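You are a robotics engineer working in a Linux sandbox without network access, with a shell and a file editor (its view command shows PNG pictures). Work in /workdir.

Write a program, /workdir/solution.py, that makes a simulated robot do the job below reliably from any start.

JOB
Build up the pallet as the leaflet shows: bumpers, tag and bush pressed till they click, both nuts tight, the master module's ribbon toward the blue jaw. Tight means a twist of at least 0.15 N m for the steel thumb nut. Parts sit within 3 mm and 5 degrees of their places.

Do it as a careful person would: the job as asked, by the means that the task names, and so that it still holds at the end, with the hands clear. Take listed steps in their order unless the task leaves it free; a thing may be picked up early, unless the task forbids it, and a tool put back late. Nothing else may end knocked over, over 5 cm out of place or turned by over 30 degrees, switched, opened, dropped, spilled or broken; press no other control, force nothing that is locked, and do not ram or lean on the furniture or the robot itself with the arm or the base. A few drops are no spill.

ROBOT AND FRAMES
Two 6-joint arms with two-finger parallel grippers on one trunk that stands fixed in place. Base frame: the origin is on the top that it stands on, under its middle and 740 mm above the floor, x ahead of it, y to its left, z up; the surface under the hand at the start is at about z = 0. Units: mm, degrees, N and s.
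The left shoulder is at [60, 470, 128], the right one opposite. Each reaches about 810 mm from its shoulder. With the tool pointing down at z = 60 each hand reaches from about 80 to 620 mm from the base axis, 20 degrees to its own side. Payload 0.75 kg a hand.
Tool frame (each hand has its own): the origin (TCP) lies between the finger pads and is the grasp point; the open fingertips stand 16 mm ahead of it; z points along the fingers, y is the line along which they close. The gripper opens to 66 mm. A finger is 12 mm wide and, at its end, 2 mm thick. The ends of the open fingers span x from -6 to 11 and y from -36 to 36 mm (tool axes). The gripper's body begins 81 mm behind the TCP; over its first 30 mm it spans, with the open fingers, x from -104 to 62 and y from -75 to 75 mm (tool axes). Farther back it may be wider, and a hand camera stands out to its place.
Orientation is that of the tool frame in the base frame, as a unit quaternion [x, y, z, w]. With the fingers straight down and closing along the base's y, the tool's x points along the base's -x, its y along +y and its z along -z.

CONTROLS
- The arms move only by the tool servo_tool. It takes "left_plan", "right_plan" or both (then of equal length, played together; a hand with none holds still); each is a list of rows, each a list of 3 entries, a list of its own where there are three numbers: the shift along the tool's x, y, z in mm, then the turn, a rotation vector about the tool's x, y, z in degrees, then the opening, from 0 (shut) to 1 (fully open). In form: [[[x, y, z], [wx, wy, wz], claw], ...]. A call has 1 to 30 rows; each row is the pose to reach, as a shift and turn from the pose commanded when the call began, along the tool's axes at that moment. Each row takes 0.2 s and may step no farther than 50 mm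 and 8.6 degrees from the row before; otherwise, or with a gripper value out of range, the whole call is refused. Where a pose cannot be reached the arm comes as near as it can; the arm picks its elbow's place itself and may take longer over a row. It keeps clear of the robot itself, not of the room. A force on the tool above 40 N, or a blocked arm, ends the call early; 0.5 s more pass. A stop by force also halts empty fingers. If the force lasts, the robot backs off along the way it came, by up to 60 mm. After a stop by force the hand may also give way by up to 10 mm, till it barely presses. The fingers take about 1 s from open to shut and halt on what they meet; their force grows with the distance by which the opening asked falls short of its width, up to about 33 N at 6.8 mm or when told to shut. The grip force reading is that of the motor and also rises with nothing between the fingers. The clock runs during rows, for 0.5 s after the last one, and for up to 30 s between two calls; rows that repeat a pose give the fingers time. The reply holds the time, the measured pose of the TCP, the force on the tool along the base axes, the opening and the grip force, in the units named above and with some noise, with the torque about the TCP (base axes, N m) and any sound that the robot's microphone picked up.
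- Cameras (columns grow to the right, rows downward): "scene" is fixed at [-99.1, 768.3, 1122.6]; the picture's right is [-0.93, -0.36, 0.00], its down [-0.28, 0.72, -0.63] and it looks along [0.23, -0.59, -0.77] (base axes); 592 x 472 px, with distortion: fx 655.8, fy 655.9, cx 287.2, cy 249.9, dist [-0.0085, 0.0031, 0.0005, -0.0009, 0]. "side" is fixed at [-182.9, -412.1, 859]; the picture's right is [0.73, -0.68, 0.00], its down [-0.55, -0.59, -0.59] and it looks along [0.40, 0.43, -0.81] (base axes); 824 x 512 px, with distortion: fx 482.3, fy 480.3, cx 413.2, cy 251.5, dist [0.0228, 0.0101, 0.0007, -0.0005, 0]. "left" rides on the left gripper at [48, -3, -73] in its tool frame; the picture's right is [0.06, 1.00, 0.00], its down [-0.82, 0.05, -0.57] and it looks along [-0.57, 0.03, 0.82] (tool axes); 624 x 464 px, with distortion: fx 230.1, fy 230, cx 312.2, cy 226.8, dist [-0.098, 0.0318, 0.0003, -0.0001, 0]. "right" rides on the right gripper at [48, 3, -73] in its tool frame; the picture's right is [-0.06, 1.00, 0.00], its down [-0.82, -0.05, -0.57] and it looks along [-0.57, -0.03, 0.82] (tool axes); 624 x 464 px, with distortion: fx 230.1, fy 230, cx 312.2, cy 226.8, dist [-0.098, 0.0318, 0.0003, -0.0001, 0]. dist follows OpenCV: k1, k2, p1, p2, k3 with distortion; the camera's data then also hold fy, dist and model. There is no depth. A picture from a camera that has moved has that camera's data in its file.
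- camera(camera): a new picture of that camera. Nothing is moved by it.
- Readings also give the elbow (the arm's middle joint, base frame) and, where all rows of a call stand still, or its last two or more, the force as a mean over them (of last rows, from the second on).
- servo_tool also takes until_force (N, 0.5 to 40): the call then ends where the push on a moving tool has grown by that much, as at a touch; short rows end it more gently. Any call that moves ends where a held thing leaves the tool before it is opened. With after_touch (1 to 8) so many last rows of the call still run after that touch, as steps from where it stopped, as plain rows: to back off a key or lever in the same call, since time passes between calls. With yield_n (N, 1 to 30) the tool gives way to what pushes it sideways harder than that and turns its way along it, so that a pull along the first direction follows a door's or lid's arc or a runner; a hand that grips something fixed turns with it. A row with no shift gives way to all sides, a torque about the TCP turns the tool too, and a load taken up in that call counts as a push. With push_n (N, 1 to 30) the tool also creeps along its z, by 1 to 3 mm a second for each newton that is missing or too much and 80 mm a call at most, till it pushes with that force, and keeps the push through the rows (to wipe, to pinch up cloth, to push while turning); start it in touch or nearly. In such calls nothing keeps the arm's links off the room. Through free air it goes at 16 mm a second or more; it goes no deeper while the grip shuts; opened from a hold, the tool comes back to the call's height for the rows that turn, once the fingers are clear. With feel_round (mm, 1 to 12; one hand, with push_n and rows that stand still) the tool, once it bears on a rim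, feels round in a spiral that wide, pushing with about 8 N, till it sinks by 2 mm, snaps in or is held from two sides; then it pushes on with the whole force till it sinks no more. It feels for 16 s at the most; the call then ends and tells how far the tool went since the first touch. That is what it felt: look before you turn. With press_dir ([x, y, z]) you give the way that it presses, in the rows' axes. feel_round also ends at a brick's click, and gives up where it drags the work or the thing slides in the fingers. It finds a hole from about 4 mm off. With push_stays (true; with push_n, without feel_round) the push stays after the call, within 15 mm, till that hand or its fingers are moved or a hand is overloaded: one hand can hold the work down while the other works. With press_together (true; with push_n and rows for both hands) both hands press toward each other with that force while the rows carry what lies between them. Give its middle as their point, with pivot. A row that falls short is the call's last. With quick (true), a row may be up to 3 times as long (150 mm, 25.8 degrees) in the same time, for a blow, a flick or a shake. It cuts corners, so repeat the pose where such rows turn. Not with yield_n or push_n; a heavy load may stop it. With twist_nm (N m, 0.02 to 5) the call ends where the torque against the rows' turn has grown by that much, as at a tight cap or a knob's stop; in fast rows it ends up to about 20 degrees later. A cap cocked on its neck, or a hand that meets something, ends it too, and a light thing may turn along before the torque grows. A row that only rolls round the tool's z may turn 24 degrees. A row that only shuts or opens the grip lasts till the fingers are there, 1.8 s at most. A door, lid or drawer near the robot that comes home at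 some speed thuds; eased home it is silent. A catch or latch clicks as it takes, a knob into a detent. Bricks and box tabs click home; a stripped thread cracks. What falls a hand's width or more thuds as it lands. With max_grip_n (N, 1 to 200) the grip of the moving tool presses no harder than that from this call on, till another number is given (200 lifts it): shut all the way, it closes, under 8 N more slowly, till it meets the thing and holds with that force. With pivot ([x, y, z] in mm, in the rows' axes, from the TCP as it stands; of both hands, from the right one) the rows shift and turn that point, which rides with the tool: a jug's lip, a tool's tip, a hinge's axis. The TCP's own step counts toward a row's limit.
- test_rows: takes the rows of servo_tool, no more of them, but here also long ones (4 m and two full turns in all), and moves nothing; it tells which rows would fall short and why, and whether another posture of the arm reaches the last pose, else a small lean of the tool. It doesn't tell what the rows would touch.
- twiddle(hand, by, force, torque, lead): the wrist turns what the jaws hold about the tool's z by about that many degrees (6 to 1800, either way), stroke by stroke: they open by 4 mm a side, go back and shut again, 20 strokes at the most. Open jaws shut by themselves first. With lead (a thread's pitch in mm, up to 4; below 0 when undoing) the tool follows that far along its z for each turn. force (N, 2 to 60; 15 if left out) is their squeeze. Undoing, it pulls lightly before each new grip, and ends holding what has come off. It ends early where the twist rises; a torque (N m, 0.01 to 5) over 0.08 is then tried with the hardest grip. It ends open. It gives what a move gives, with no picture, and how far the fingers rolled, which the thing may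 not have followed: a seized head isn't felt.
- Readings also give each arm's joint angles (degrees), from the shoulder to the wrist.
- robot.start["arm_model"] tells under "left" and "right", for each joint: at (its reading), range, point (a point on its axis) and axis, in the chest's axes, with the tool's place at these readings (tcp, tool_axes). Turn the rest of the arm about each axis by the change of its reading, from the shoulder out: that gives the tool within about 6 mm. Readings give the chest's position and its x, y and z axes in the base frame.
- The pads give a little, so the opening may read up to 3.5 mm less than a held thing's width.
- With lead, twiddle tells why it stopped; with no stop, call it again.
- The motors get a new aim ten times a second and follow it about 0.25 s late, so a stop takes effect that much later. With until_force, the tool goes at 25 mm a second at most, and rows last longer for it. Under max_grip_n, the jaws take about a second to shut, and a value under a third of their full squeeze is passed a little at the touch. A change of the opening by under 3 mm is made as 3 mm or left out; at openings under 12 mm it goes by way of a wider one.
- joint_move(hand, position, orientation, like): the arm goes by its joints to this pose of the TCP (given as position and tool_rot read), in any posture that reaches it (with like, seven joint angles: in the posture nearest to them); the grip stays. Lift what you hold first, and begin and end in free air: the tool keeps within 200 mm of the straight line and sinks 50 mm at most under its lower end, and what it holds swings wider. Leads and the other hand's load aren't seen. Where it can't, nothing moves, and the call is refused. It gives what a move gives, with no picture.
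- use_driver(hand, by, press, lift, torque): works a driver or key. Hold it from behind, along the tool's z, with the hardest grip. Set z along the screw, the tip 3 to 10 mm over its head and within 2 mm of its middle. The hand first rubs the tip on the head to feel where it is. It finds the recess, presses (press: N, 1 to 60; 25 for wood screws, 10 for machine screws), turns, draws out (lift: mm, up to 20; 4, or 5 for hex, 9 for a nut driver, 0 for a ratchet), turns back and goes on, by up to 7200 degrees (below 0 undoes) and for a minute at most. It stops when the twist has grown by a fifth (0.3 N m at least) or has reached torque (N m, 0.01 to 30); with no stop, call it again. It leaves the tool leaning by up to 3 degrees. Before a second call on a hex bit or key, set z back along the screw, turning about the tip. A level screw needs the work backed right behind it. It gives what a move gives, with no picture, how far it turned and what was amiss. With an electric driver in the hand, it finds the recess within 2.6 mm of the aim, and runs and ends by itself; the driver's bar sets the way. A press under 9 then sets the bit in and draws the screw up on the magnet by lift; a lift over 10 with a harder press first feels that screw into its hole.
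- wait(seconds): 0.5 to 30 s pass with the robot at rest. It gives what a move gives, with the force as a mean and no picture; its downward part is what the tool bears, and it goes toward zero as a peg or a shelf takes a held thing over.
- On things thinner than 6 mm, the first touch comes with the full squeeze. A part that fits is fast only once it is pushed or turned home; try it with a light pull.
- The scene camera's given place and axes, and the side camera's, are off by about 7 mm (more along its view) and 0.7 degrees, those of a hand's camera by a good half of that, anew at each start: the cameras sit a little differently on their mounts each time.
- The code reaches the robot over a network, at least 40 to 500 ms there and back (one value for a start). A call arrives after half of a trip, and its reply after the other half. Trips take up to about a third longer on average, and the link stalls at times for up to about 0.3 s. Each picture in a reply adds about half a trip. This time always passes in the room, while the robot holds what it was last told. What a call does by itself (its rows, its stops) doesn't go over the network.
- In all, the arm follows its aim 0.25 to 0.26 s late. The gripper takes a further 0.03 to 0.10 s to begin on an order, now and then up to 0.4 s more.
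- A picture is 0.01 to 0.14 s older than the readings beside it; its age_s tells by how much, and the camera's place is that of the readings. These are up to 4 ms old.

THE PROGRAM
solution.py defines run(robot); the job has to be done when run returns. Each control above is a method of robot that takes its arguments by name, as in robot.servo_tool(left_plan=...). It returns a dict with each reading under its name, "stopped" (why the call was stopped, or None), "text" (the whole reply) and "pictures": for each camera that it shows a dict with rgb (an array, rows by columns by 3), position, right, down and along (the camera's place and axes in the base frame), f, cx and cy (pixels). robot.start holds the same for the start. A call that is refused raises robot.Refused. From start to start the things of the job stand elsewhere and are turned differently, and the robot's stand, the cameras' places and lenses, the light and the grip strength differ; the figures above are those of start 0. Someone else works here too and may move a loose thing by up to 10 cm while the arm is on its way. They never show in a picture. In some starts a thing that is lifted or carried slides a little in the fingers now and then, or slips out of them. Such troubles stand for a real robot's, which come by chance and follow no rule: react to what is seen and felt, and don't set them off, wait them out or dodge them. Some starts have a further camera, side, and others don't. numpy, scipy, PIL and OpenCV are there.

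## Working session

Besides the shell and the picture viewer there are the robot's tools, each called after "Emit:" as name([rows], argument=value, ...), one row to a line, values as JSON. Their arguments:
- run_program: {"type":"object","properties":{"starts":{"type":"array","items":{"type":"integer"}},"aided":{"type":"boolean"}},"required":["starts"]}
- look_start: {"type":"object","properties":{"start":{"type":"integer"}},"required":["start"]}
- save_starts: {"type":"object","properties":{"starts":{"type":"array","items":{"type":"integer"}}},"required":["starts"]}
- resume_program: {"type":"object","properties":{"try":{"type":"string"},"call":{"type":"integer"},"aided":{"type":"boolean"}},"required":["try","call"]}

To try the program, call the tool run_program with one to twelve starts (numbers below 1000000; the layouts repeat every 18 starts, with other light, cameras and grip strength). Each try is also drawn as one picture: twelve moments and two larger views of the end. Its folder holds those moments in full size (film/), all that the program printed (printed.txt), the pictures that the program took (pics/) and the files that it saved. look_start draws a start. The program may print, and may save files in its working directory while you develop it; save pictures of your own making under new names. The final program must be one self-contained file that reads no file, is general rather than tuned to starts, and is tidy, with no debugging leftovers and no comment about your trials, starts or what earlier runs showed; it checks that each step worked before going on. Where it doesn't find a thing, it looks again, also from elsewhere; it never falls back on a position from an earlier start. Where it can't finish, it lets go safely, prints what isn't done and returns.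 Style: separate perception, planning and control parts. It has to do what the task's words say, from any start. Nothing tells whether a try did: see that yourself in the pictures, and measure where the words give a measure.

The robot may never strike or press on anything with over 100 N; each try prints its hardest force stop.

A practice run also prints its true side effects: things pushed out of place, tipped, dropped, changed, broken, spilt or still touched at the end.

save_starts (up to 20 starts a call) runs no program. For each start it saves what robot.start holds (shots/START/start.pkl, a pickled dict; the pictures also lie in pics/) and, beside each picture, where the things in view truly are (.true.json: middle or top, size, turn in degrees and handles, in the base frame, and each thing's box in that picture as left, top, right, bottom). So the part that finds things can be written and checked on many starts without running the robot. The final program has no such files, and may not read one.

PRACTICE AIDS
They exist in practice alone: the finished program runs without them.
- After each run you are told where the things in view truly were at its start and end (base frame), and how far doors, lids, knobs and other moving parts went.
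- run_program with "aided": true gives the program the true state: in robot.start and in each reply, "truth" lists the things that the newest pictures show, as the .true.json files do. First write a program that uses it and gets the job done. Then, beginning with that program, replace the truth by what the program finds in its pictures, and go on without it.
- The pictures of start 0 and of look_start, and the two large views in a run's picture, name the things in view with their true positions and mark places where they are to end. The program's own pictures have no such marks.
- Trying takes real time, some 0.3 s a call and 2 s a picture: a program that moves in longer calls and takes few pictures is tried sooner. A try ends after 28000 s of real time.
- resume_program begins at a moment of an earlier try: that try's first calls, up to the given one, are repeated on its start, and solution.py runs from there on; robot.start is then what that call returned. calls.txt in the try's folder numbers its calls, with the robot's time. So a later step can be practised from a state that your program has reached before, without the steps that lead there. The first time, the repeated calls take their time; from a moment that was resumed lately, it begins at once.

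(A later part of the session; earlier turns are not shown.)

```bash
cd /workdir; cat src/70_hand.py
```

```text
# ======================================================================================
# Control: what a hand does with parts
# ======================================================================================

class Setback(Exception):
    """Something went other than planned; what was under way has to be begun afresh."""


def raised(T, by):
    return pose((0, 0, by)) @ T


def backed(tool, by):
    return tool @ pose((0, 0, -by))


class Hand:
    """Takes, carries, mounts and finishes parts, guided by its camera and by what it feels."""

    CLEARANCE = 18.0        # between what is carried and what it passes over
    STIFFNESS = 2.0         # of the arm against a push from below, N per mm
    FIRMEST = 35.0          # N as read, for pressing a part home
    SWING = 160.0           # how far the wrist rolls either way in a stroke
    PITCH = 1.0             # of the studs' thread
    ON_STUD = 4.4           # how far short of being lowered in a nut stays on the stud's top
    TIGHT = 0.235           # N m as read, which includes the wrist's friction

    def __init__(self, arm, workplace):
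        self.arm, self.workplace = arm, workplace
        self.held = None
        self.unloaded = 0.0     # what the arm reads as its bearing in free air

    # ---- moving

    def checked(self, done, goal=None):
        if self.held and self.arm.width < self.held.kind.width - 5:
            kind, self.held = self.held.kind, None
            self.workplace.upset.add(kind.name)
            raise Setback("the {} slipped out of the fingers".format(kind.name))
        if not done and self.arm.reply["stopped"]:
            raise Setback("the arm was stopped by a force")
        if not done:
            self.workplace.refused.append((self.arm.side, self.arm.tool if goal is None else goal))
            raise Setback("the {} arm fell short of its goal".format(self.arm.side))

    def go(self, *goals, **options):
        self.checked(self.arm.move(*goals, **options), goals[-1])
        self.unloaded = self.arm.bearing()

    def travel(self, goal, opening=None):
        """Goes up, across and down, clear of all that lies on the way."""
        start, hanging, radius = self.arm.tool, TIP_Z, 55.0
        lean = max(tilt_of(start @ DOWN), tilt_of(goal @ DOWN))
        if self.held:
            size = self.held.kind.radius
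            hanging = self.held.pose[2, 3] + 2 + size * np.sin(lean * RAD)
            radius = max(radius, size + 15)
        if lean > 15:
            hanging, radius = max(hanging, 30), 150.0
        way = [start, *(off_mast(T) for T in (start, goal) if norm(T[:2, 3]) < TURNING_ROOM), goal]
        level = hanging + self.CLEARANCE + max(self.workplace.top_along(a[:3, 3], b[:3, 3], radius)
                                               for a, b in zip(way, way[1:]))
        way = [raised(T, max(level - T[2, 3], 0)) for T in way]
        if start[2, 3] < level - 4:
            self.go(way[0], speed=20, rest=0)
        self.go(*way[1:], speed=36, opening=opening)
        if level > goal[2, 3]:
            self.go(goal, speed=20)

    def load(self):
        return self.arm.bearing() - self.unloaded

    def miss(self, goal):
        """The shift and the turn about the upright from the goal to the held part, or to
        the tool if none is held."""
        here = self.arm.tool @ self.held.pose if self.held else self.arm.tool
        return here[:3, 3] - goal[:3, 3], yaw_of(here @ inverse(goal))

    def lower(self, goal, most, stride=2.5, patience=3, gate=None):
        """Steps down to the goal, steering towards it and pressing with about `most` newtons
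        at most; ends at a click, too. It passes the height `gate` only when well in line.
        Returns how far above the goal it ended."""
        sounds, steered, wound = len(self.arm.sounds), np.zeros(3), np.zeros(3)
        leeway = np.abs(np.r_[self.miss(goal)[0][:2], self.miss(goal)[1]]) + 5
        for _ in range(30):
            (x, y, height), spin = self.miss(goal)
            spare = most - self.load()
            patience -= spare < 1.5
            trace("  low", np.r_[x, y, height, spin], self.load(), self.arm.tool[2, 3] - self.arm.calibration.tool(self.arm.side, self.arm.aim)[2, 3], self.arm.sounds[sounds:])  #dev
            if height < 0.4 or patience < 0 or self.clicked(sounds):
                break
            down = min(stride, height + 0.6, max(spare / self.STIFFNESS, -1))
            if gate is not None and height > gate and np.hypot(x, y) > 1.5:
                down = min(down, max(height - gate - 2, 0))
            steer = np.clip(steered - (x, y, spin), -leeway, leeway) - steered
            if self.load() > 3.5:       # in touch, steering only winds up the arm's springs
                steer = np.clip(wound + steer, -2.5, 2.5) - wound
                wound += steer
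            steered += steer
            self.checked(self.arm.nudge((*steer[:2], -down), steer[2]))
        return self.miss(goal)[0][2]

    def settle(self, goal):
        """Brings the tool close to a goal in free air."""
        self.go(goal, speed=5)
        for _ in range(4):
            shift = self.miss(goal)[0]
            trace("  centre", shift)  #dev
            if norm(shift * (1, 1, 0.5)) < 1.0:
                break
            self.checked(self.arm.nudge(-shift))

    def ease(self):
        """Nearly stops pressing down, without pulling."""
        for _ in range(3):
            if self.load() < 5:
                break
            self.arm.nudge((0, 0, (self.load() - 3) / (1.1 * self.STIFFNESS)))

    def clicked(self, since):
        """Whether a part was heard to snap in, and not to pop out again."""
        heard = " ".join(self.arm.sounds[since:])
        return heard.rfind("snap") > heard.rfind("pop")

    # ---- taking and letting go

    def confirm(self, transfer, just_seen=False):
        part = transfer.part
        if not self.workplace.see_again(self.arm.look(), part, just_seen):
            self.workplace.loose.remove(part)
            self.workplace.refused.append((self.arm.side, transfer.grasp))
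            raise Setback("the {} isn't where it was seen".format(part.kind.name))

    def pick(self, transfer):
        part, kind = transfer.part, transfer.kind
        opening = min(kind.width + PICK_GAP, FULL_OPENING)
        self.travel(backed(transfer.grasp, 60), opening)
        self.confirm(transfer)
        self.go(backed(transfer.grasp, min(part.top + TIP_Z + 8 - transfer.grasp[2, 3], 35)))
        self.confirm(transfer, just_seen=True)
        for _ in range(4):
            self.go(backed(transfer.grasp, 3), speed=10)
            if -2.8 < self.lower(raised(transfer.grasp, 0.6), 6, patience=0) < 1.4:
                break
        self.arm.set_opening(0)
        trace("closed", self.arm.width, twist_between(transfer.grasp, self.arm.tool))  #dev
        self.workplace.loose.remove(part)
        if not -4.5 < self.arm.width - kind.width < 2:
            self.workplace.upset.add(kind.name)
            self.arm.set_opening(opening)
            raise Setback("the fingers didn't close on the {}".format(kind.name))
        meant = inverse(transfer.grasp) @ transfer.source
        if not part.toppled:
            meant = inverse(grasp_on(kind, np.eye(4), transfer.grip, transfer.lean))
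        self.held = Held(kind, meant, self.arm.tool, transfer.source)

    def let_go(self):
        kind, self.held = self.held.kind, None
        self.ease()
        self.arm.set_opening(min(kind.width + RELEASE_GAP, FULL_OPENING))
        self.go(raised(self.arm.tool, kind.height + 18), speed=12)

    def holding_at(self, goal, height=0.0):
        """The tool's pose that puts the held part at this height over the goal."""
        return raised(goal, height) @ inverse(self.held.pose)

    def set_down(self, spot):
        kind = self.held.kind
        self.travel(self.holding_at(spot, 25))
        self.workplace.see_held(self.arm.look(), self.held)
        self.go(self.holding_at(spot, 9), speed=8)
        self.lower(raised(spot, 3), 10, patience=1)
        self.lower(raised(spot, -15), 5, patience=0)
        placed = self.arm.tool @ self.held.pose
        if tilt_of(spot) < 5 and tilt_of(self.held.origin) < 30:
            placed = flat_pose(*placed[:2, 3], min(placed[2, 3], spot[2, 3] + 2), yaw_of(placed))
            self.workplace.loose.append(Part(kind, placed, variances(1, 1, 1, 1, 1, 1), 1.0))
        self.let_go()

    # ---- mounting

    def look_at(self, step):
        """Measures the held part, the pallet and the step's seat in one picture."""
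        view, workplace, in_hand = self.arm.look(), self.workplace, []
        if self.held:
            if not workplace.see_held(view, self.held):
                raise Setback("the {} doesn't lie right in the fingers".format(step.kind.name))
            in_hand = [(self.held.kind.shape, view.tool @ self.held.pose)]
        if not workplace.see_pallet(view, in_hand):
            raise Setback("the pallet isn't where it was seen")
        if step.host:
            workplace.see_host(view, step, in_hand)
        return view

    def insert(self, step, seat_turn):
        """Brings the held part onto its guides and down to its seat."""
        def seat(offset=(0, 0)):
            return (pose(error + (*offset, 0)) @ self.workplace.seat(step)
                    @ flat_pose(0, 0, 0, seat_turn))

        def touch(offset, start=4):
            for _ in range(3):
                self.go(self.holding_at(seat(offset), entry + start + 7), speed=12)
                self.go(self.holding_at(seat(offset), entry + start), speed=5)
                self.look_at(step)
                if norm(self.miss(seat(offset))[0][:2]) < 5:
                    break
            return self.lower(raised(seat(offset), entry - 4), 7, patience=2, gate=4)

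        def back_off():
            self.ease()
            self.go(raised(self.arm.tool, entry + 8 - self.miss(seat())[0][2]), speed=8)

        entry, error, stalls = step.entry - step.seat[2, 3], np.zeros(3), []
        self.travel(self.holding_at(seat(), entry + 22))
        self.workplace.calibration.loosen(0, self.arm.side)
        view = self.look_at(step)
        if step.finish == "screw":
            # The camera is unsure how far off a knurled nut is; a touch on the stud's top tells.
            sight = view.camera[:3, 3] - carry(view.tool @ self.held.pose, (0, 0, step.kind.face))
            error = sight / sight[2] * (touch(5 * view.tool[:2, 1], 7) - self.ON_STUD)
            trace("felt", error)  #dev
            back_off()
        while len(stalls) < 9:
            offset = likeliest_offset(stalls)
            short = touch(offset)
            stalls.append(self.miss(seat())[0][:2])
            if step.finish == "screw":
                if self.start_thread(raised(seat(), entry - 4)):
                    return
            elif short < 2.3 and self.push_home(step, seat(offset)):
                return
            back_off()
        raise Setback("the {} doesn't go in".format(step))

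    def push_home(self, step, seat):
        """Pushes a part along its guides; tells whether it went down to its seat."""
        clicks = step.finish == "click"
        short = self.lower(raised(seat, -6), 18 if clicks else 6, 4.0, 1) - 6
        if short > 2.2:
            short = self.lower(raised(seat, -6), 18 if clicks else 11, 2.0, 4) - 6
        trace("seated", step.kind.name[-6:], self.miss(seat)[0])  #dev
        return short < 3.0

    def start_thread(self, goal):
        """Gives a nut a first turn if it has sunk onto its stud; tells whether it stayed down."""
        (x, y, short), _ = self.miss(goal)
        trace("seated", "mb nut", self.miss(goal)[0])  #dev
        if short < self.ON_STUD - 0.9 and np.hypot(x, y) < 3.5:
            self.arm.roll(min(self.SWING - self.arm.rolled, 60), pace=10, twist_nm=0.1)
            trace("rolled", self.miss(goal)[0])  #dev
            return self.miss(goal)[0][2] < short + 1.0
        self.ease()
        self.arm.roll(-10)
        return False

    def hover(self, step, turn_by):
        """Goes over a mounted part as if it had just been let go."""
        kind, seat = step.kind, self.workplace.seat(step) @ flat_pose(0, 0, 0, turn_by)
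        self.travel(raised(grasp_on(kind, seat, 0), kind.height + 18), FULL_OPENING)

    def press(self, step, turn_by):
        """Presses on the top of a part with both fingertips."""
        def top(height):
            seat = self.workplace.seat(step) @ flat_pose(0, 0, 0, turn_by)
            return seat @ pose((TIP_X, 0, step.kind.height + TIP_Z + height)) @ DOWN

        self.travel(top(22), step.kind.width - 5)
        self.look_at(step)
        self.go(top(6), speed=5)
        sounds = len(self.arm.sounds)
        self.lower(top(-8), 6, patience=0, gate=9)
        for _ in range(20):
            spare = self.FIRMEST - norm(self.arm.force)
            if spare < 2 or self.clicked(sounds) or self.miss(top(-4))[0][2] < 0:
                break
            self.checked(self.arm.nudge((0, 0, -min(3, spare / self.STIFFNESS))))
            trace("  press", self.miss(top(0))[0], self.load(), self.arm.reply.get("heard"))  #dev
        trace("pushed", self.miss(top(0))[0], self.arm.bearing(), self.arm.reply.get("heard"))  #dev
        above = raised(self.arm.tool, 28)
        self.go(above, speed=12)
        self.go(above, opening=step.kind.width + RELEASE_GAP)

    def screw(self, step):
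        """Turns a nut down stroke by stroke till it stops, then slowly with a fresh grip;
        tells whether it took the twist that makes it tight."""
        arm, kind = self.arm, step.kind
        height, twist, stopped = step.entry - step.seat[2, 3] - 1.5, 0.0, False

        def grip(above=0.0):
            middle = self.workplace.seat(step)[:3, 3]
            middle[2] += max(height, 0) + kind.hold + 0.5 + TIP_Z + above
            return hand_pose(middle, arm.chain.heading(middle) + self.SWING)

        self.travel(grip(25), kind.width + RELEASE_GAP)
        self.look_at(step)
        for _ in range(16):
            self.settle(grip())
            arm.set_opening(0)
            if arm.width < kind.width - 6:
                break
            start = arm.rolled
            if stopped:
                twist = self.twist_slowly()
                stopped = twist > self.TIGHT / 2
            else:
                stopped = not arm.roll(self.SWING - start, pace=12, twist_nm=0.08)
            height -= self.PITCH * (arm.rolled - start) / 360
            trace("stroke", stopped, arm.rolled - start, twist, arm.width, height, self.miss(grip())[0])  #dev
            arm.set_opening(kind.width + RELEASE_GAP)
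            if twist > self.TIGHT:
                break
            arm.roll(-self.SWING - arm.rolled)
            self.look_at(step)
        arm.set_opening(kind.width + RELEASE_GAP)
        self.go(raised(arm.tool, 30), speed=12)
        return twist > self.TIGHT

    def twist_slowly(self):
        """Rolls on in small steps, over the knurls if need be; returns the twist reached."""
        twists, width = [0.0, 0.0], self.arm.width
        for _ in range(11):
            self.arm.roll(3, pace=3)
            twists = sorted(twists + [self.arm.torque[2]])[-2:]
            trace("twist", self.arm.torque[2], self.arm.width)  #dev
            if np.mean(twists) > 1.2 * self.TIGHT or self.arm.width < width - 1.5:
                break
        return float(np.mean(twists))
```

```bash
cd /workdir; cat src/80_builder.py
```

```text
# ======================================================================================
# The job
# ======================================================================================

SIDES = {"left": 1, "right": -1}


class DeadEnd(Exception):
    """The job can't go on."""


class Builder:
    """Finds its bearings, then does the leaflet's stages one after the other."""

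    SWEEP = ((320, 0), (215, 0), (185, 14))     # x and lean of views that cover the table's depth
    SPARE_MOVES = 20    # within one stage, for searching and for trying again

    def __init__(self, robot):
        start = robot.start
        chest = np.array(start["chest position"], float)
        chains = {side: Chain(start["arm_model"][side], chest) for side in SIDES}
        mounts = {}
        for side in SIDES:
            rotation = Rotation.from_quat(start[side + "_tool_rot"]).as_matrix()
            tool = pose(start[side + "_position"], rotation)
            mounts[side] = inverse(tool) @ Picture(start["pictures"][side]).given
        self.calibration = Calibration(chains, mounts)
        self.workplace = Workplace(self.calibration)
        self.planner = Planner(self.workplace, chains)
        self.sounds = []
        self.earlier_sounds = 0     # how many were heard before the last part was mounted
        self.hands = {side: Hand(Arm(robot, side, chains[side], self.calibration, self.sounds),
                                 self.workplace) for side in SIDES}
        self.troubles = (Setback, robot.Refused)
        self.out = set(SIDES)       # the hands that aren't parked
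        self.stages = leaflet()
        self.done = set()

    # ---- the two hands

    def park(self, side):
        hand = self.hands[side]
        hand.travel(hand_pose((280, 430 * SIDES[side], 170), 0))
        self.out.discard(side)

    def hand(self, side):
        """A hand, with the other one out of its way."""
        for other in self.out - {side}:
            self.park(other)
        self.out.add(side)
        return self.hands[side]

    def view_from(self, side, goal):
        hand = self.hand(side)
        hand.travel(goal, FULL_OPENING)
        return hand.arm.look()

    # ---- finding the pallet and the parts

    def overviews(self):
        for x in (260, 200, 320):
            for y in (40, -40, 150, -150):
                yield self.view_from("left" if y > 0 else "right", hand_pose((x, y, 200), 0))

    def locate_pallet(self, first_views):
        for view in itertools.chain(first_views, self.overviews()):
            fit = find_pallet(view, self.workplace.base_shape)
            if fit:
                return fit.placed
        raise DeadEnd("the pallet isn't to be seen")

    def regain_pallet(self):
        if not any(self.workplace.find_pallet_anew(view) for view in self.overviews()):
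            raise DeadEnd("the pallet isn't to be seen")

    def calibrate(self, side):
        """Looks at the pallet from several sides, to learn where the hand truly is."""
        chain, centre = self.hands[side].arm.chain, self.workplace.pallet[:3, 3]
        heading = chain.heading(centre)
        out, across, up = turn((0, 0, heading)).T
        centre = centre - out * max(chain.span(centre) - 500, 0)
        shape, seen, missed = self.workplace.base_shape, [], []
        for reach, height, roll, lean in ((10, 150, 0, 0 * out), (-60, 130, 0, -20 * across),
                                          (0, 110, 90, 18 * out), (10, 100, -90, -18 * out),
                                          (-20, 100, 150 * SIDES[side], 5 * across)):
            view = self.view_from(side, hand_pose(centre + reach * out + height * up,
                                                  heading + roll, lean))
            found = seen and view.sight_pallet(shape) or view.seek_pallet(shape)
            (seen if found else missed).append(view)
        seen += [view for view in missed if seen and view.sight_pallet(shape)]
        trace("calibrated", side, len(seen), self.calibration._own(side), self.calibration.values[-3:])  #dev
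        if len(seen) < 3:
            raise DeadEnd("the {} hand doesn't see the pallet".format(side))
        return seen

    def survey(self, side):
        """Notes the parts that lie on one side of the pallet."""
        y, found = self.workplace.pallet[1, 3] + 300 * SIDES[side], []
        for x, lean in self.SWEEP:
            view = self.view_from(side, hand_pose((x, y, 170), 0, (0, lean, 0)))
            found += self.workplace.see_parts(view, KINDS)
        if found:
            x, y, _ = np.median([part.position for part in found], axis=0)
            self.workplace.see_parts(self.view_from(side, hand_pose((x + 15, y, 130), 0)), KINDS)

    def get_bearings(self, start):
        views = [hand.arm.view_in(start) for hand in self.hands.values()]
        for view in views:
            view.sight_fingers()
        self.calibration.expect_pallet(self.locate_pallet(views))
        views = []
        for side in SIDES:
            views += self.calibrate(side)
            self.survey(side)
        self.workplace.see_table(views)
        self.workplace.homes = list(self.workplace.loose)
        trace("loose", [(p.kind.name[-6:], p.position, p.support) for p in self.workplace.loose])  #dev

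    def search_views(self):
        """Views from where the hands are, then from all over the table."""
        for side in list(self.out):
            x, y, _ = self.hands[side].arm.tool[:3, 3]
            for yaw in (0, 70 * SIDES[side]):
                yield self.view_from(side, off_mast(hand_pose((x, y, 140), yaw)))
        for height, yaw in ((150, 0), (110, 25)):
            for y in (300, 150, 450, 0, -150, -300, -450):
                for x, lean in self.SWEEP:
                    yield self.view_from("left" if y >= 0 else "right",
                                         hand_pose((x, y, height), yaw, (0, lean, 0)))

    def search(self, kind):
        """Looks for one more part of this kind: at first among the upright ones, if there is
        no reason to think that it has toppled."""
        workplace, examined = self.workplace, []
        known, upset = len(workplace.parts_of(kind)), kind.name in workplace.upset
        for view in self.search_views():
            if kind is PLATE:
                workplace.see_plate(view)
            elif not upset:
                workplace.see_parts(view, [kind])
            for place in workplace.suspects(view, kind) if upset and kind.falls else ():
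                if all(norm(place - old) > 12 for old in examined):
                    examined.append(place)
                    if self.examine(kind, place):
                        break
            if len(workplace.parts_of(kind)) > known:
                return
        views = self.views_of(workplace.pallet[:3, 3])
        for view in views:
            workplace.see_pallet(view)
        workplace.see_on_pallet(views, kind)
        workplace.upset.add(kind.name)
        if upset and len(workplace.parts_of(kind)) == known:
            raise DeadEnd("a {} is missing".format(kind.name))

    def views_of(self, place):
        side, tools = self.planner.outlooks(place)
        return [self.view_from(side, tool) for tool in tools]

    def examine(self, kind, place):
        """Looks at a place from three sides; tells whether a part of this kind lies there."""
        views = self.views_of(place)
        part = self.workplace.identify(views, kind, place) if len(views) > 1 else None
        if part:
            self.workplace.loose.append(part)
        return bool(part)

    # ---- building

    def mount(self, hand, transfer):
        step, self.earlier_sounds = transfer.step, len(self.sounds)
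        hand.insert(step, transfer.seat_turn)
        hand.let_go()
        self.inspect(hand, step, 6.0 if step.finish == "screw" else 0.0)
        if step.finish is None or step.finish == "click" and hand.clicked(self.earlier_sounds):
            self.done.add(step)

    def finish(self, step):
        """Presses a mounted part till it clicks, or tightens it, as its step asks."""
        side, turn_by = self.planner.stance(step)
        trace("=====", side, "finish", step)  #dev
        hand = self.hand(side)
        if step.finish == "click" and not hand.clicked(self.earlier_sounds):
            hand.press(step, turn_by)
        elif step.finish != "screw":
            hand.hover(step, turn_by)
        elif not hand.screw(step):
            self.inspect(hand, step, 3.0)
            raise Setback("the {} isn't tight".format(step))
        self.inspect(hand, step)
        if step.finish == "click" and not hand.clicked(self.earlier_sounds):
            raise Setback("the {} doesn't click".format(step))
        self.done.add(step)

    def seat_views(self, hand, step):
        """A view of a step's seat from where the hand is, then from other sides."""
        yield hand.look_at(step)
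        side, tools = self.planner.outlooks(self.workplace.seat(step)[:3, 3])
        for tool in tools:
            hand = self.hand(side)
            hand.travel(tool, FULL_OPENING)
            yield hand.look_at(step)

    def inspect(self, hand, step, height=0.0):
        """Checks that a step's part sits in its place, or at this height over it."""
        workplace = self.workplace
        workplace.mounted.setdefault(step, inverse(workplace.pallet) @ workplace.seat(step))
        sightings = (workplace.see_at_seat(view, step, height)
                     for view in self.seat_views(hand, step))
        part = next(filter(None, sightings), None)
        checkpoint("truth", hand, step)  #dev
        if part:
            off = twist_between(workplace.seat(step), part.pose)
            if norm(off[:2]) < 2.5 and (step.finish == "screw" or off[2] < 3.5 and not part.askew):
                workplace.mount(step, part.pose)
                return
            workplace.loose.append(part)
        del workplace.mounted[step]
        workplace.upset.add(step.kind.name)
        raise Setback("the {} doesn't sit in its place".format(step))

    def advance(self, steps):
        """Finishes one of these steps, or mounts its part, or brings a part within reach."""
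        self.put_back()
        if not self.workplace.pallet_known:
            self.regain_pallet()
        for step in steps:
            if step in self.workplace.mounted:
                return self.finish(step)
        kind = steps[0].kind
        if len(self.workplace.parts_of(kind)) < len(steps):
            return self.search(kind)
        transfer = self.planner.next_transfer(steps)
        if transfer is None:
            self.workplace.loose.remove(self.workplace.parts_of(kind)[0])
            raise Setback("no hand gets at the {}".format(kind.name))
        trace("=====", transfer.side, transfer.step or ("relay", transfer.spot[:2, 3]), transfer.part.position, transfer.cost)  #dev
        hand = self.hand(transfer.side)
        hand.pick(transfer)
        if transfer.step:
            self.mount(hand, transfer)
        else:
            hand.set_down(transfer.spot)

    def put_back(self):
        """Returns a part that is still held to where it was taken from."""
        for hand in self.hands.values():
            if hand.held:
                self.workplace.upset.add(hand.held.kind.name)
                hand.set_down(hand.held.origin)

    def build(self):
        for stage in self.stages:
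            for _ in range(self.SPARE_MOVES + 3 * len(stage)):
                steps = [step for step in stage if step not in self.done]
                if not steps:
                    break
                checkpoint("state", self)  #dev
                try:
                    self.advance(steps)
                except self.troubles as trouble:
                    print("Trying again:", trouble)
            if not self.done.issuperset(stage):
                raise DeadEnd("too many setbacks")

    def withdraw(self):
        """Lets go of what is held and takes the hands out of the way."""
        for _ in range(3):
            try:
                self.put_back()
                for side in list(self.out):
                    self.park(side)
                return
            except self.troubles as trouble:
                print("While withdrawing:", trouble)


def run(robot):
    builder = Builder(robot)
    try:
        builder.get_bearings(robot.start)
        builder.build()
    except (DeadEnd, Setback, robot.Refused) as reason:
        print("Giving up:", reason)
    finally:
        builder.withdraw()
    left = [str(step) for stage in builder.stages for step in stage if step not in builder.done]
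    print("Not done: " + ", ".join(left) if left else "The pallet is built up.")
```

```bash
cd /workdir; cat src/25_parts.py; cat /tmp/v7.py; cat dev/exp_way.py
```

```text
def insert_shape():
    shape = Shape().block(0, 0, 0, 9.8, 44, 32, "foot").rectangle(0, 0, 13.5, 44, 32)
    for i in (1, -1):
        shape.block(20 * i, 0, 0, 13.3, 4, 32, "").block(0, 14 * i, 0, 13.3, 44, 4, "")
        shape.circle(10 * i, 0, 9.8, 2.5)
        for j in (1, -1):
            shape.line((22 * i, 16 * j, 0), (22 * i, 16 * j, 13.5))
    return shape


def plate_shape():
    shape = Shape().block(0, 0, 0, 8, 142, 54).circle(-62, -19, 8, 4.4)
    for x, y in ((-21.75, 0), (-1.75, 0), (19.25, 9), (19.25, -9)):
        shape.drum(x, y, 8, 17, 2, "")
    return shape.circle(58, 0, 8, 3.5).circle(-58, 0, 8, 3.5)


def nut_shape():
    shape = Shape().drum(0, 0, 5, 15, 12.55, "side foot").drum(0, 0, 0, 5, 6.9, "side foot")
    return shape.circle(0, 0, 15, 12.2).circle(0, 0, 15, 3.1).circle(0, 0, 0, 3.2)


def module_shape():
    shape = Shape(7.0).block(0, 0, 0, 1.8, 33.6, 21.6, "foot")
    shape.block(0, 0, 1.8, 11.4, 31.7, 20.2, "top foot").block(12, 2.7, 11, 24, 5, 5, "")
    shape.drum(3.8, 0, 11.4, 14.9, 7.9, "top").drum(3.8, 0, 14.9, 26.3, 4.8, "top")
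    return shape.rectangle(-10.5, 4.4, 11.4, 10.3, 7.2).rectangle(-10.3, -5, 11.4, 9.6, 7.8)


class Paint:
    """Spots on a part and the ranges of their warmth (red against blue), greenness and
    brightness."""

    def __init__(self, x, y, z, radius, warmth, green, bright=(0, 255)):
        self.spots = ring(x, y, z, radius)
        self.ranges = np.array([warmth, green, bright], float)

    def suits(self, colours):
        red, green, blue = np.moveaxis(colours, -1, 0)
        total = red + green + blue + 1e-3
        measures = np.stack([(red - blue) / total, (green - (red + blue) / 2) / total, total / 3],
                            axis=-1)
        return ((measures >= self.ranges[:, 0]) & (measures <= self.ranges[:, 1])).all(-1)


GREY = (-0.07, 0.09), (-0.04, 0.04)
BLUE = (-0.5, -0.17), (-0.12, 0.02)
ORANGE = (0.18, 0.6), (-0.12, 0.085)


class Kind:
    """A kind of part. `face` is the height of the face it is known by from above, `period`
    the turn after which it looks the same (0: it is round), `width` what lies between the
    fingers, which close along its y, and `hold` the fingertips' height above its foot.
    A sighting counts if the share `least` of its edges is borne out. When it topples, it
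    comes to rest at one of the tilts `falls`, and is then taken at the height `waist`."""

    def __init__(self, name, shape, paints, least, size, face, period, width, hold,
                 falls=(90,), waist=None):
        self.name, self.shape, self.paints, self.least = name, shape, paints, least
        self.length, self.breadth, self.height = size
        self.face, self.period, self.width, self.hold = face, period, width, hold
        self.radius = np.hypot(*size[:2]) / 2 if period else size[0] / 2
        self.falls, self.waist = falls, waist or self.height / 2
        self.outline = np.vstack([shape.edge_points(np.array([0, 0, 1e4]), 2e-4)[0], (0, 0, 0)])

    def turned(self, angle):
        """The same kind with its shape turned about its z, so that it topples onto another
        side when it is tilted about its y."""
        other, spin = copy.copy(self), flat_pose(0, 0, 0, angle)
        other.shape = Shape(self.shape.contrast).add(self.shape, spin)
        other.outline = carry(spin, self.outline)
        if angle % 180:
            other.length, other.breadth, other.width = self.breadth, self.length, self.length
        return other

    def endwise(self):
        """The same kind as it is held between its foot and its top."""
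        other = copy.copy(self)
        other.width, other.waist = self.height, self.height / 2
        return other

    def bottom(self, placed):
        """The height of the lowest point of such a part."""
        return carry(placed, self.outline)[:, 2].min()

    def lying(self, x, y, floor, bearing, tilt):
        """The pose of such a part on the floor, with its middle over a place and its axis
        tilted toward a bearing."""
        tilted = pose(rotation=turn((0, tilt, 0))) @ pose((0, 0, -self.height / 2))
        return flat_pose(x, y, floor - self.bottom(tilted), bearing) @ tilted

    def ways_to_lie(self, place, tilts):
        """Poses at a place, about 30 degrees apart, each with the kind turned to suit it."""
        sides = [self] + [self.turned(angle) for angle in range(90, self.period, 90)]
        return [(kind, kind.lying(*place, bearing, tilt)) for tilt in tilts
                for kind in (sides if 45 < tilt < 180 else [self])
                for bearing in range(0, 360 if tilt % 180 else self.period or 1, 30)]


BUMPER = Kind("corner bumper",
              Shape().drum(0, 0, 0, 12.9, 12.0).drum(0, 0, 12.9, 14, 11.1, "").circle(0, 0, 0, 4.2),
              [Paint(0, 0, 14, 6, (0.1, 0.5), (0.055, 0.2))],
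              0.55, (24, 24, 14), 13, 0, 24, 3.5, (90, 180))
TARGET = Kind("switch target",
              Shape(6.0).block(0, 0, 0, 11.9, 30, 14)
              .circle(9, 0, 11.9, 2.5).circle(-9, 0, 11.9, 2.5),
              [Paint(0, 0, 12, 4, *GREY, (50, 255))], 0.6, (30, 14, 12), 12, 180, 14, 3)
TAG = Kind("data tag",
           Shape().drum(0, 0, 0, 12, 11.9).circle(0, 0, 13, 8.1).circle(0, 0, 13, 6.3),
           [Paint(0, 0, 13, 10, *BLUE)], 0.55, (24, 24, 13), 13, 0, 24, 5.5, (90, 180))
BUSH = Kind("sleeve bush",
            Shape(7.0).drum(0, 0, 1.2, 13.3, 10.93, "side foot")
            .circle(0, 0, 14, 10.93).circle(0, 0, 13.3, 7.9),
            [Paint(0, 0, 14, 10, (0.04, 0.4), (0.01, 0.12))],
            0.5, (22, 22, 14), 14, 0, 22, 5.5, (90, 180))
PILLAR = Kind("spacer pillar", Shape().drum(0, 0, 0, 20, 8.9).circle(0, 0, 20, 3.3),
              [Paint(0, 0, 20, 6, (-0.03, 0.18), (-0.02, 0.06), (90, 255))],
              0.52, (18, 18, 20), 20, 0, 18, 5)
PLATE = Kind("nest plate", plate_shape(),
             [Paint(0, 0, 8, 24, *GREY, (75, 255)),
              Paint(-62, -19, 8, 1.5, (0.12, 0.6), (-0.15, 0.085)),
              Paint(-62, -19, 8, 6.9, (-0.1, 0.17), (-0.05, 0.05))],
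             0.42, (142, 54, 17), 8, 360, 54, 2, ())
NUT = Kind("steel thumb nut", nut_shape(), [Paint(0, 0, 15, 8, *GREY, (60, 255))],
           0.42, (26, 26, 15), 15, 0, 26, 5, (40, 90, 180), 10)
JAW = Kind("jaw block",
           Shape().block(0, 0, 0, 20.8, 14.9, 29.8)
           .circle(0, 9, 20.8, 2.5).circle(0, -9, 20.8, 2.5),
           [Paint(0, 0, 21, 4, *BLUE)], 0.55, (15, 30, 21), 21, 180, 30, 6)
INSERT = Kind("nest insert", insert_shape(), [Paint(0, 0, 9.8, 5, *ORANGE)],
              0.55, (44, 32, 14), 12, 180, 32, 3, (90, 180))
MODULE = Kind("master module", module_shape(),
              [Paint(12.5, -6.5, 11.4, 1.8, (0.08, 0.6), (-0.25, 0.01)),
               Paint(-10.5, 4.4, 11.4, 2.7, (-0.07, 0.16), (-0.07, 0.04), (80, 255)),
               Paint(-10.3, -5, 11.4, 3, (-0.1, 0.15), (0.01, 0.4), (0, 150))],
              0.45, (34, 22, 27), 11.4, 360, 22, 5.5, (90, 113, 135, 180), 6.5)
SLEEVE = Kind("lens sleeve", Shape(4.0).drum(0, 0, 0.4, 23, 7.38).circle(0, 0, 23, 5.32),
              [Paint(0, 0, 23, 6.2, (-0.12, 0.12), (-0.06, 0.06), (0, 100))],
              0.6, (15, 15, 23), 23, 0, 15, 13)
KINDS = (BUMPER, TARGET, TAG, BUSH, PILLAR, PLATE, NUT, JAW, INSERT, MODULE, SLEEVE)


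ASKEW = 6.0         # a part that is tilted by more than this isn't taken for upright


class Part:
    """A part with its pose in the base frame, the covariance of that pose, and how well
    the last picture of it bore the pose out."""

    def __init__(self, kind, placed, spread, support):
        self.kind, self.pose, self.spread, self.support = kind, placed, spread, support

    @property
    def position(self):
        """Where its foot is, or would be if it stood upright round the same middle."""
        half = (0, 0, self.kind.height / 2)
        return carry(self.pose, half) - half

    @property
    def askew(self):
        return tilt_of(self.pose) > ASKEW

    @property
    def toppled(self):
        return tilt_of(self.pose) > 30 and bool(self.kind.falls)

    @property
    def top(self):
        half = np.array([self.kind.length, self.kind.breadth, self.kind.height]) / 2
        return self.position[2] + half[2] + np.abs(self.pose[2, :3]) @ half

    @property
    def merit(self):
        """Decides between sightings in one place; a large part explains more."""
        return self.support * self.kind.radius ** 0.3


class Held:
    """A part between the fingers: its pose in the tool's axes, as meant and as it is, how well
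    a picture bore that out, and where the part was taken from."""

    def __init__(self, kind, meant, tool, origin):
        self.kind, self.meant, self.origin = kind, meant, origin
        self.pose, self.support = inverse(tool) @ origin, None
        self.pose = self.squared()

    def squared(self):
        """The pose, with the part flat against the fingers and midway between them."""
        return nudged(self.meant, twist_between(self.meant, self.pose) * (1, 0, 1, 0, 1, 0))


class Step:
    """A part's seat in the pallet's axes, the height at which the part first meets what
    guides it there, how it is finished, and the earlier step whose part carries the seat."""

    def __init__(self, kind, seat, entry, finish=None, host=None):
        self.kind, self.seat, self.entry = kind, pose(seat), entry
        self.finish, self.host = finish, host

    def __str__(self):
        return "{} at ({:g}, {:g})".format(self.kind.name, *self.seat[:2, 3])


def leaflet():
    """The leaflet's stages in their order. Within a stage the order is free."""
    bush = Step(BUSH, (0, 58, DECK), 17.9, "click")
    plate = Step(PLATE, (0, 0, 34), 49.3)
    insert = Step(INSERT, (-11.75, 0, 42), 51, host=plate)
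    return [[Step(BUMPER, (x, y, DECK), 23, "click") for x in (-66, 66) for y in (-66, 66)],
            [Step(TARGET, (26, -58, DECK), 23)],
            [Step(TAG, (-26, -58, DECK), 17.9, "click")],
            [bush],
            [Step(PILLAR, (x, 0, DECK), 49.3) for x in (-58, 58)],
            [plate],
            [Step(NUT, (x, 0, 42), 49.3, "screw") for x in (-58, 58)],
            [insert],
            [Step(JAW, (19.25, 0, 42), 51, host=plate)],
            [Step(MODULE, (-11.75, 0, 51.8), 55.5, host=insert)],
            [Step(SLEEVE, (0, 58, 17), 28, host=bush)]]
exec(open('/workdir/dev/load.py').read())
for d,n in (('048_start138',522),('048_start139',543),('048_start139',418),('048_start138',819),('047_start133',843)):
    b=Run(d).builder(n); st=[s for st in b.stages for s in st if s not in b.done]; st=[s for s in st if s.kind.name==st[0].kind.name]
    t0=time.time(); t=b.planner.next_transfer(st); print(d,n,t.side,t.grip,t.lean,t.cost,t.spot[:3,3],tilt_of(t.spot),t.part.position,round(time.time()-t0,1))

# full job, but parts of the listed kinds are let fall from a leaning hand somewhere along their way
_insert=Hand.insert; DROPPED=[]
def insert(self,step,seat_turn):
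    kind=step.kind; rng=np.random.default_rng(int(abs(ROBOT.start['left_position'][0])*1000+abs(ROBOT.start['right_position'][1])*10)+len(DROPPED)+SEED)
    if DROPPED.count(kind)<DROP_KINDS.count(kind):
        DROPPED.append(kind); w=self.workplace; held=self.held; pl=BUILDER.planner; side=self.arm.side
        a0,a1=held.origin[:3,3],w.seat(step)[:3,3]
        for k in range(600):
            p=a0+(a1-a0)*rng.uniform(0.1,1.0); yaw=rng.uniform(-180,180); a=rng.choice([0,0,90,180,180,270]) if kind.period else rng.choice([0,180])
            lean=rng.uniform(15,50); h=w.top_along(a0,a1,55)+18+rng.uniform(0,8)
            T=hand_pose((p[0],p[1],h+16),yaw,lean*np.array([-np.sin((yaw+a)*RAD),np.cos((yaw+a)*RAD),0]))
            body=carry(T,pl.BODY)
            if pl.strain(side,T,25)<15 and body[:,2].min()>30 and clearance(body,w.things())>15 and self.arm.chain.reaches(T): break
        else: return _insert(self,step,seat_turn)
        self.travel(T); self.arm.set_opening(66); trace('DROP',kind.name,p,lean,h,a)
        self.go(raised(self.arm.tool,30),opening=66); self.held=None; w.upset.add(kind.name)
        raise Setback('DROPPED '+kind.name)
    _insert(self,step,seat_turn)
Hand.insert=insert
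_examine=Builder.examine
def examine(self,kind,place):
    r=_examine(self,kind,place); c=[t for t in ROBOT.truth if t['name']==kind.name and norm(np.array(t['centre'][:2])-place[:2])<25]
    p=self.workplace.loose[-1] if r else None
    trace('EXAMINED',kind.name,place,r and round(tilt_of(p.pose)),'truth',[(t['centre'],t['tilt']) for t in c]); return r
Builder.examine=examine
_build=Builder.build
def build(self):
    global BUILDER; BUILDER=self; _build(self)
Builder.build=build
DROP_KINDS=[BUSH,NUT,NUT,MODULE]; SEED=0
```

```bash
cd /workdir; cat src/47_workplace.py; cat dev/summ.py; cat /tmp/v5.py
```

```text
# ======================================================================================
# Perception: what is known of the workplace
# ======================================================================================

class Workplace:
    """The pallet with what is mounted on it, the loose parts, and where the table is bare."""

    BARE_CENTRE, BARE_RADIUS, BARE_PITCH = np.array([260.0, 0.0]), 240, 4.0
    LEAFLET_GAP = 170.0     # the leaflet stands at least this far behind the pallet's middle

    def __init__(self, calibration):
        self.calibration = calibration
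        self.base_shape = pallet_shape()
        self.mounted = {}       # the pose of each step's part in the pallet's axes
        self.loose = []
        self.homes = []         # the parts as they stood at first
        self.pallet_known = True
        self.upset = set()      # the names of the kinds of which a part may have toppled
        self.refused = []       # sides and tool poses that have proved bad
        cells = int(2 * self.BARE_RADIUS / self.BARE_PITCH)
        self.bare = np.zeros((cells, cells), bool)

    @property
    def pallet(self):
        return self.calibration.pallet

    def seat(self, step):
        if step.host is None:
            return self.pallet @ step.seat
        return self.pallet @ self.mounted[step.host] @ inverse(step.host.seat) @ step.seat

    def mounted_things(self, *but):
        return [(step.kind.shape, self.pallet @ placed)
                for step, placed in self.mounted.items() if step not in but]

    def things(self, but=None):
        return ([(self.base_shape, self.pallet)] + self.mounted_things()
                + [(part.kind.shape, part.pose) for part in self.loose if part is not but])

    def over_pallet(self, position, margin=0.0):
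        return np.abs(carry(inverse(self.pallet), position)[:2]).max() < 80 + margin

    def within_work(self, position):
        return position[0] < self.pallet[0, 3] + self.LEAFLET_GAP

    def top_along(self, start, end, radius):
        """The height of the highest thing within the radius of a level way."""
        posts = [(part.position, part.kind.radius, part.top) for part in self.loose]
        posts += [((self.pallet @ placed)[:3, 3], step.kind.radius, placed[2, 3] + step.kind.height)
                  for step, placed in self.mounted.items()]
        posts += [(self.pallet[:3, 3], 115, 23)]
        posts += [(carry(self.pallet, (x, 0, 0)), 5, 50) for x in (-58, 58)]
        way, top = end[:2] - start[:2], TRAY_RIM
        for position, size, height in posts:
            share = np.clip((position[:2] - start[:2]) @ way / (way @ way + 1e-6), 0, 1)
            if norm(start[:2] + share * way - position[:2]) < radius + size:
                top = max(top, height)
        return top

    # ---- the pallet and what is on it

    def see_pallet(self, view, extra=()):
        """Follows the pallet, which slides when it is pushed; tells whether it was seen."""
        for slide in (0.7, 5.0):
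            self.calibration.loosen(slide)
            if view.sight_pallet(self.base_shape, self.mounted_things() + list(extra)):
                self.pallet_known = True
                return True
        self.pallet_known = False
        return False

    def find_pallet_anew(self, view):
        """Looks all over a picture for the pallet with what is mounted on it."""
        assembly = pallet_shape()
        for step, placed in self.mounted.items():
            assembly.add(step.kind.shape, placed)
        fit = find_pallet(view, assembly)
        if fit:
            self.calibration.loosen(5.0)
            self.calibration.expect_pallet(fit.placed)
        return bool(fit) and self.see_pallet(view)

    def see_host(self, view, step, extra=()):
        """Measures where the part that carries a step's seat lies within its play."""
        host = step.host
        fit = view.fit(host.kind.shape, self.pallet @ self.mounted[host],
                       variances(0.5, 0.5, 0.2, 0.1, 0.1, 0.5 if host.kind.period else 0.1),
                       self.mounted_things(host) + list(extra))
        trace("host", fit.support, fit.count, twist_between(self.pallet @ host.seat, fit.placed))  #dev
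        if fit.support > host.kind.least and fit.count > 30:
            self.mount(host, fit.placed)

    def mount(self, step, placed):
        local = inverse(self.pallet) @ placed
        yaw = wrap(yaw_of(local), step.kind.period) if step.kind.period else 0.0
        self.mounted[step] = flat_pose(*local[:2, 3], step.seat[2, 3], yaw)

    def see_at_seat(self, view, step, height):
        """The step's part as it is seen at about this height over its seat, or None."""
        kind, things = step.kind, [(self.base_shape, self.pallet)] + self.mounted_things(step)
        spin = 2.0 if kind.period else 0.1
        guess = pose((0, 0, height)) @ self.seat(step)
        close, wide = (view.fit(kind.shape, guess, spread, things)
                       for spread in (variances(0.8, 0.8, 1.2, 1.5, 1.5, spin),
                                      variances(3, 3, 4, 9, 9, 2 * spin)))
        trace("at seat", [(f.support, f.count, twist_between(self.seat(step), f.placed)) for f in (close, wide)])  #dev
        fit = wide if wide.support > max(close.support + 0.15, kind.least + 0.1) else close
        coloured = any(view.has_colours(kind, placed, True) for placed in (fit.placed, guess))
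        if fit.support > (0.65 * kind.least if coloured else 0.8):
            return Part(kind, fit.placed, fit.spread, fit.support)
        return None

    # ---- loose parts

    def parts_of(self, kind):
        return [part for part in self.loose if part.kind.name == kind.name]

    def see_parts(self, view, kinds):
        """Notes the parts of these kinds that lie about; returns them."""
        found = [part for part in find_parts(view, kinds) if not self.over_pallet(part.position)
                 and self.within_work(part.position)]
        for old in self.loose:
            rivals = [part for part in found if overlap(part, old) and part.kind is not old.kind]
            if rivals:      # the earlier sighting has to stand up to this picture, too
                fit = view.fit(old.kind.shape, old.pose, variances(2, 2, 2, 0.7, 0.7, 1))
                old.support = (old.support + fit.support) / 2
                found = [part for part in found if part not in rivals or part.merit > old.merit]
        self.loose = found + [old for old in self.loose
                              if not any(overlap(part, old) for part in found)]
        trace("found", [(p.kind.name[-6:], p.support) for p in found])  #dev
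        return found

    def see_plate(self, view):
        """Looks for the nest plate, which may have fallen askew, even onto the pallet."""
        others = [part for part in self.loose if part.kind is not PLATE]
        found = [find_plate(view, dot, self.mounted_things())
                 for dot in dots_in(view) if self.within_work(dot)]
        found = [part for part in found if part] or self.see_parts(view, [PLATE])
        self.loose = others + sorted(found, key=lambda part: part.support)[-1:]

    def see_on_pallet(self, views, kind):
        """Looks for a part that has fallen onto the pallet or onto what is mounted there.
        One view doesn't tell its height, so it has to suit two of them."""
        found, things = [], self.mounted_things()
        slip = variances(1, 1, 1, 1, 1, 1 if kind.period else 0.1)
        for view, floor in itertools.product(views, np.arange(DECK, 66, 7)):
            for lead in find_parts(view, [kind], floor, self.pallet[:3, 3], 100, 6):
                for other in set(views) - {view}:
                    fit = other.fit(kind.shape, lead.pose, lead.spread + slip, things)
                    if fit.support > kind.least and other.has_colours(kind, fit.placed):
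                        found.append(Part(kind, fit.placed, fit.spread,
                                          view.support(kind.shape, fit.placed, things)))
        found = [part for part in found if part.support > 0.85 * kind.least
                 and self.over_pallet(part.position) and self.vacant(part.position, kind)]
        trace("on pallet", kind.name, [(p.position, tilt_of(p.pose), p.support) for p in found])  #dev
        self.loose += sorted(found, key=lambda part: part.support)[-1:]

    def vacant(self, place, kind):
        """Whether no known part is where the middle of one that stood at this place would be."""
        return clearance([place + (0, 0, kind.height / 2)], self.things()[1:]) > 4

    def floor_at(self, place):
        """The height of what a part that has fallen at this place would lie on."""
        if not self.over_pallet(place):
            return TRAY
        for step, placed in self.mounted.items():
            x, y, _ = np.abs(carry(inverse(self.pallet @ placed), place))
            if step.kind is PLATE and x < PLATE.length / 2 and y < PLATE.breadth / 2:
                return placed[2, 3] + PLATE.face
        return DECK

    def suspects(self, view, kind):
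        """Places where the view shows what may be a part of this kind that isn't known yet."""
        def unexplained(place):
            return (self.within_work(place) and self.floor_at(place) == place[2]
                    and self.vacant(place, kind))

        def distance(place):
            return norm(place[:2] - view.tool[:2, 3])

        yield from filter(unexplained, [np.r_[part.position[:2], TRAY]
                                        for part in find_parts(view, [kind])])
        for floor in (TRAY, DECK, DECK + PILLAR.height + PLATE.face):
            places = [place for place in busy_places(view, kind, floor)
                      if unexplained(place) and distance(place) < 130
                      and view.hue_share(kind, place + (0, 0, kind.height / 2)) > 0.1]
            for place in sorted(places[:8], key=distance)[:4]:
                part = self.identify([view], kind, place)
                if part:
                    yield np.r_[part.position[:2], floor]

    def identify(self, views, kind, place):
        near = [thing for thing in self.things() if clearance([place], [thing]) < 35]
        part = identify(views, kind, place, near, (0,) + kind.falls, 1)
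        if part is None and len(views) > 1:     # it may be propped against something
            part = identify(views, kind, place, near, (20, 65, 115, 135, 155), 7)
        return part if part and self.vacant(part.position, kind) else None

    def see_again(self, view, part, just_seen=False):
        """Refines a part's pose; tells whether the part is still there."""
        kind, slip = part.kind, 1.0 if just_seen else 4.0
        spread = part.spread + variances(slip, slip, slip / 2, slip / 6, slip / 6,
                                         slip / 2 if kind.period else 0.1)
        fit = view.fit(kind.shape, part.pose, spread, self.things(part))
        trace("again", kind.name, fit.support, fit.count, twist_between(part.pose, fit.placed))  #dev
        if fit.support < 0.72 and not part.askew:
            rivals = find_parts(view, [kind], part.position[2], part.position, kind.radius + 25)
            if any(rival.support > fit.support + 0.1 and overlap(rival, part)
                   and norm(rival.position[:2] - fit.placed[:2, 3]) > 2 for rival in rivals):
                return False
        if (fit.support > 0.38 if part.toppled
                else fit.support > 0.9 * kind.least and view.has_colours(kind, fit.placed, True)):
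            part.pose, part.spread, part.support = fit.placed, fit.spread, fit.support
            return True
        return just_seen and fit.support > 0.55 * kind.least

    def see_held(self, view, held):
        """Measures how a part lies in the fingers; tells whether it is seen there."""
        kind, things = held.kind, self.mounted_things()
        if held.support:
            support = view.support(kind.shape, view.tool @ held.pose, things)
            trace("still", support, held.support)  #dev
            if support > 0.78 * held.support:
                return True
        spin = 0.7 if kind.period else 0.1
        close, wide = (view.fit(kind.shape, view.tool @ held.squared(), spread, things)
                       for spread in (variances(0.9, 0.4, 0.9, 0.8, 2.5, spin),
                                      variances(3, 0.5, 3, 1.2, 10, spin)))
        fit = wide if wide.support > max(close.support + 0.06, kind.least) else close
        trace("held", [close.support, wide.support], fit.count, twist_between(view.tool @ held.meant, fit.placed))  #dev
        if fit.support < 0.7 * kind.least:
            return False
        held.pose, held.support = inverse(view.tool) @ fit.placed, fit.support
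        return True

    def free_places(self, part):
        """Places and yaws that have room for this part, because parts were taken from there."""
        kind, others = part.kind, [other for other in self.loose if other is not part]
        if kind.period and not part.toppled:
            return [(home.position, yaw_of(home.pose) + flip) for home in self.homes
                    if home.kind is kind for flip in (0, 180)]
        return [(home.position, yaw) for home in self.homes for yaw in range(0, 360, 30)
                if all(norm((home.position - other.position)[:2])
                       > other.kind.radius + kind.radius + 20 for other in others)]

    # ---- the bare table

    def see_table(self, views):
        """Marks the cells that show the colour of the table behind the pallet."""
        tops = [TopView(view, 0, self.BARE_PITCH, self.BARE_CENTRE, self.BARE_RADIUS)
                for view in views]
        for top in tops:
            rows, columns = np.nonzero(top.valid)
            places = top.place(rows[:, None], columns[:, None])
            colours = top.image[top.valid]
            tints = colours / (colours.sum(1, keepdims=True) + 1)
            x, y = (places - self.pallet[:2, 3]).T
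            beside = (np.abs(x) > 120) & (np.abs(x) < 160) & (np.abs(y) < 70)
            if beside.sum() > 40:
                alike = np.linalg.norm(tints - np.median(tints[beside], axis=0), axis=1) < 0.035
                alike &= colours.sum(1) > 0.65 * np.median(colours[beside].sum(1))
                self.bare[self._cells(places[alike])] = True

    def _cells(self, places):
        cells = np.rint((places - self.BARE_CENTRE + self.BARE_RADIUS) / self.BARE_PITCH)
        cells = cells.astype(int).clip(0, len(self.bare) - 1)
        return cells[..., 1], cells[..., 0]

    def room_at(self, places, but=None):
        """How far the table is bare round these places."""
        bare = cv2.medianBlur(self.bare.astype(np.uint8), 3)
        room = cv2.distanceTransform(np.pad(bare[1:-1, 1:-1], 1), cv2.DIST_L2, 5)
        room = room[self._cells(places)] * self.BARE_PITCH
        for part in self.loose:
            if part is not but:
                room = np.minimum(room, np.linalg.norm(places - part.position[:2], axis=-1)
                                  - part.kind.radius)
        return room
import sys,re,glob,numpy as np
for d in sorted(glob.glob('/workdir/runs/'+sys.argv[1]+'*')):
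    L=[l.rstrip() for l in open(d+'/trace.txt') if l[0].isdigit()]
    seg=[(int(l.split()[0]),l) for l in L if '=====' in l]+[(int(L[-1].split()[0]),'')]
    out=[]
    for (a,l),(b,_) in zip(seg,seg[1:]):
        name=re.sub(r'\d+ ===== (.)\w+ ','\\1:',l); name=re.sub(r'\[.*','',name).replace(' at ','').replace('steel thumb ','').replace('corner ','').replace('(relay','relay')
        n=b-a; lim=75 if 'finish' in l and 'nut' in l else 55
        if n>lim: out.append('%s %d@%d'%(name,n,a))
    print(d.split('/')[-1],'relays',sum('relay' in l for _,l in seg),'presses',sum('finish' in l and 'nut' not in l for _,l in seg),out)
import glob,re,numpy as np
num=lambda s:[float(x) for x in re.findall(r'-?\d+\.\d+',s)]
rows=[]
for f in sorted(glob.glob('runs/04[0-8]_start*/trace.txt')+glob.glob('runs/03[89]_start*/trace.txt')):
    L=open(f).read().splitlines(); cur=None
    for l in L:
        if '=====' in l or 'PRINT' in l:
            if cur and cur['seated']: rows.append(cur)
            cur=dict(f=f[5:17],n=l.split()[0],again=[],held=[],seated=[],rolled=[],truth=None,z=num(l)[-2],first=[]) if re.search(r'(left|right) steel thumb nut at',l) else None
        elif cur:
            t=l.split(None,1)[1]
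            if t.startswith('again'): cur['again'].append(num(t))
            elif t.startswith('closed'): cur['closed']=num(t)
            elif t.startswith('held'): cur['held'].append(num(t))
            elif t.startswith('seated'): cur['seated'].append(num(t))
            elif t.startswith('rolled'): cur['rolled'].append(num(t))
            elif t.startswith('TRUTH'): cur['truth']=t[6:]
            cur['end']=l.split()[0]
print(len(rows)); import collections; print(collections.Counter(len(r['seated']) for r in rows))
for r in rows:
    if len(r['seated'])>1 or r['seated'][0][2]>3.4:
        print(r['f'],r['n'],'calls',int(r['end'])-int(r['n']),'z %.1f'%(r['z']+sum(a[3] for a in r['again'])),'cl',r['closed'][3],'held',[(h[0],h[1],h[4]) for h in r['held']],'short',[s[2] for s in r['seated']],'lat',[round(np.hypot(*s[:2]),1) for s in r['seated']],r['truth'])
s=np.array([r['seated'][-1][2] for r in rows]); print(np.histogram(s,np.arange(-2,7,.5)))
import pickle; pickle.dump(rows,open('/tmp/nutrows.pkl','wb'))
```

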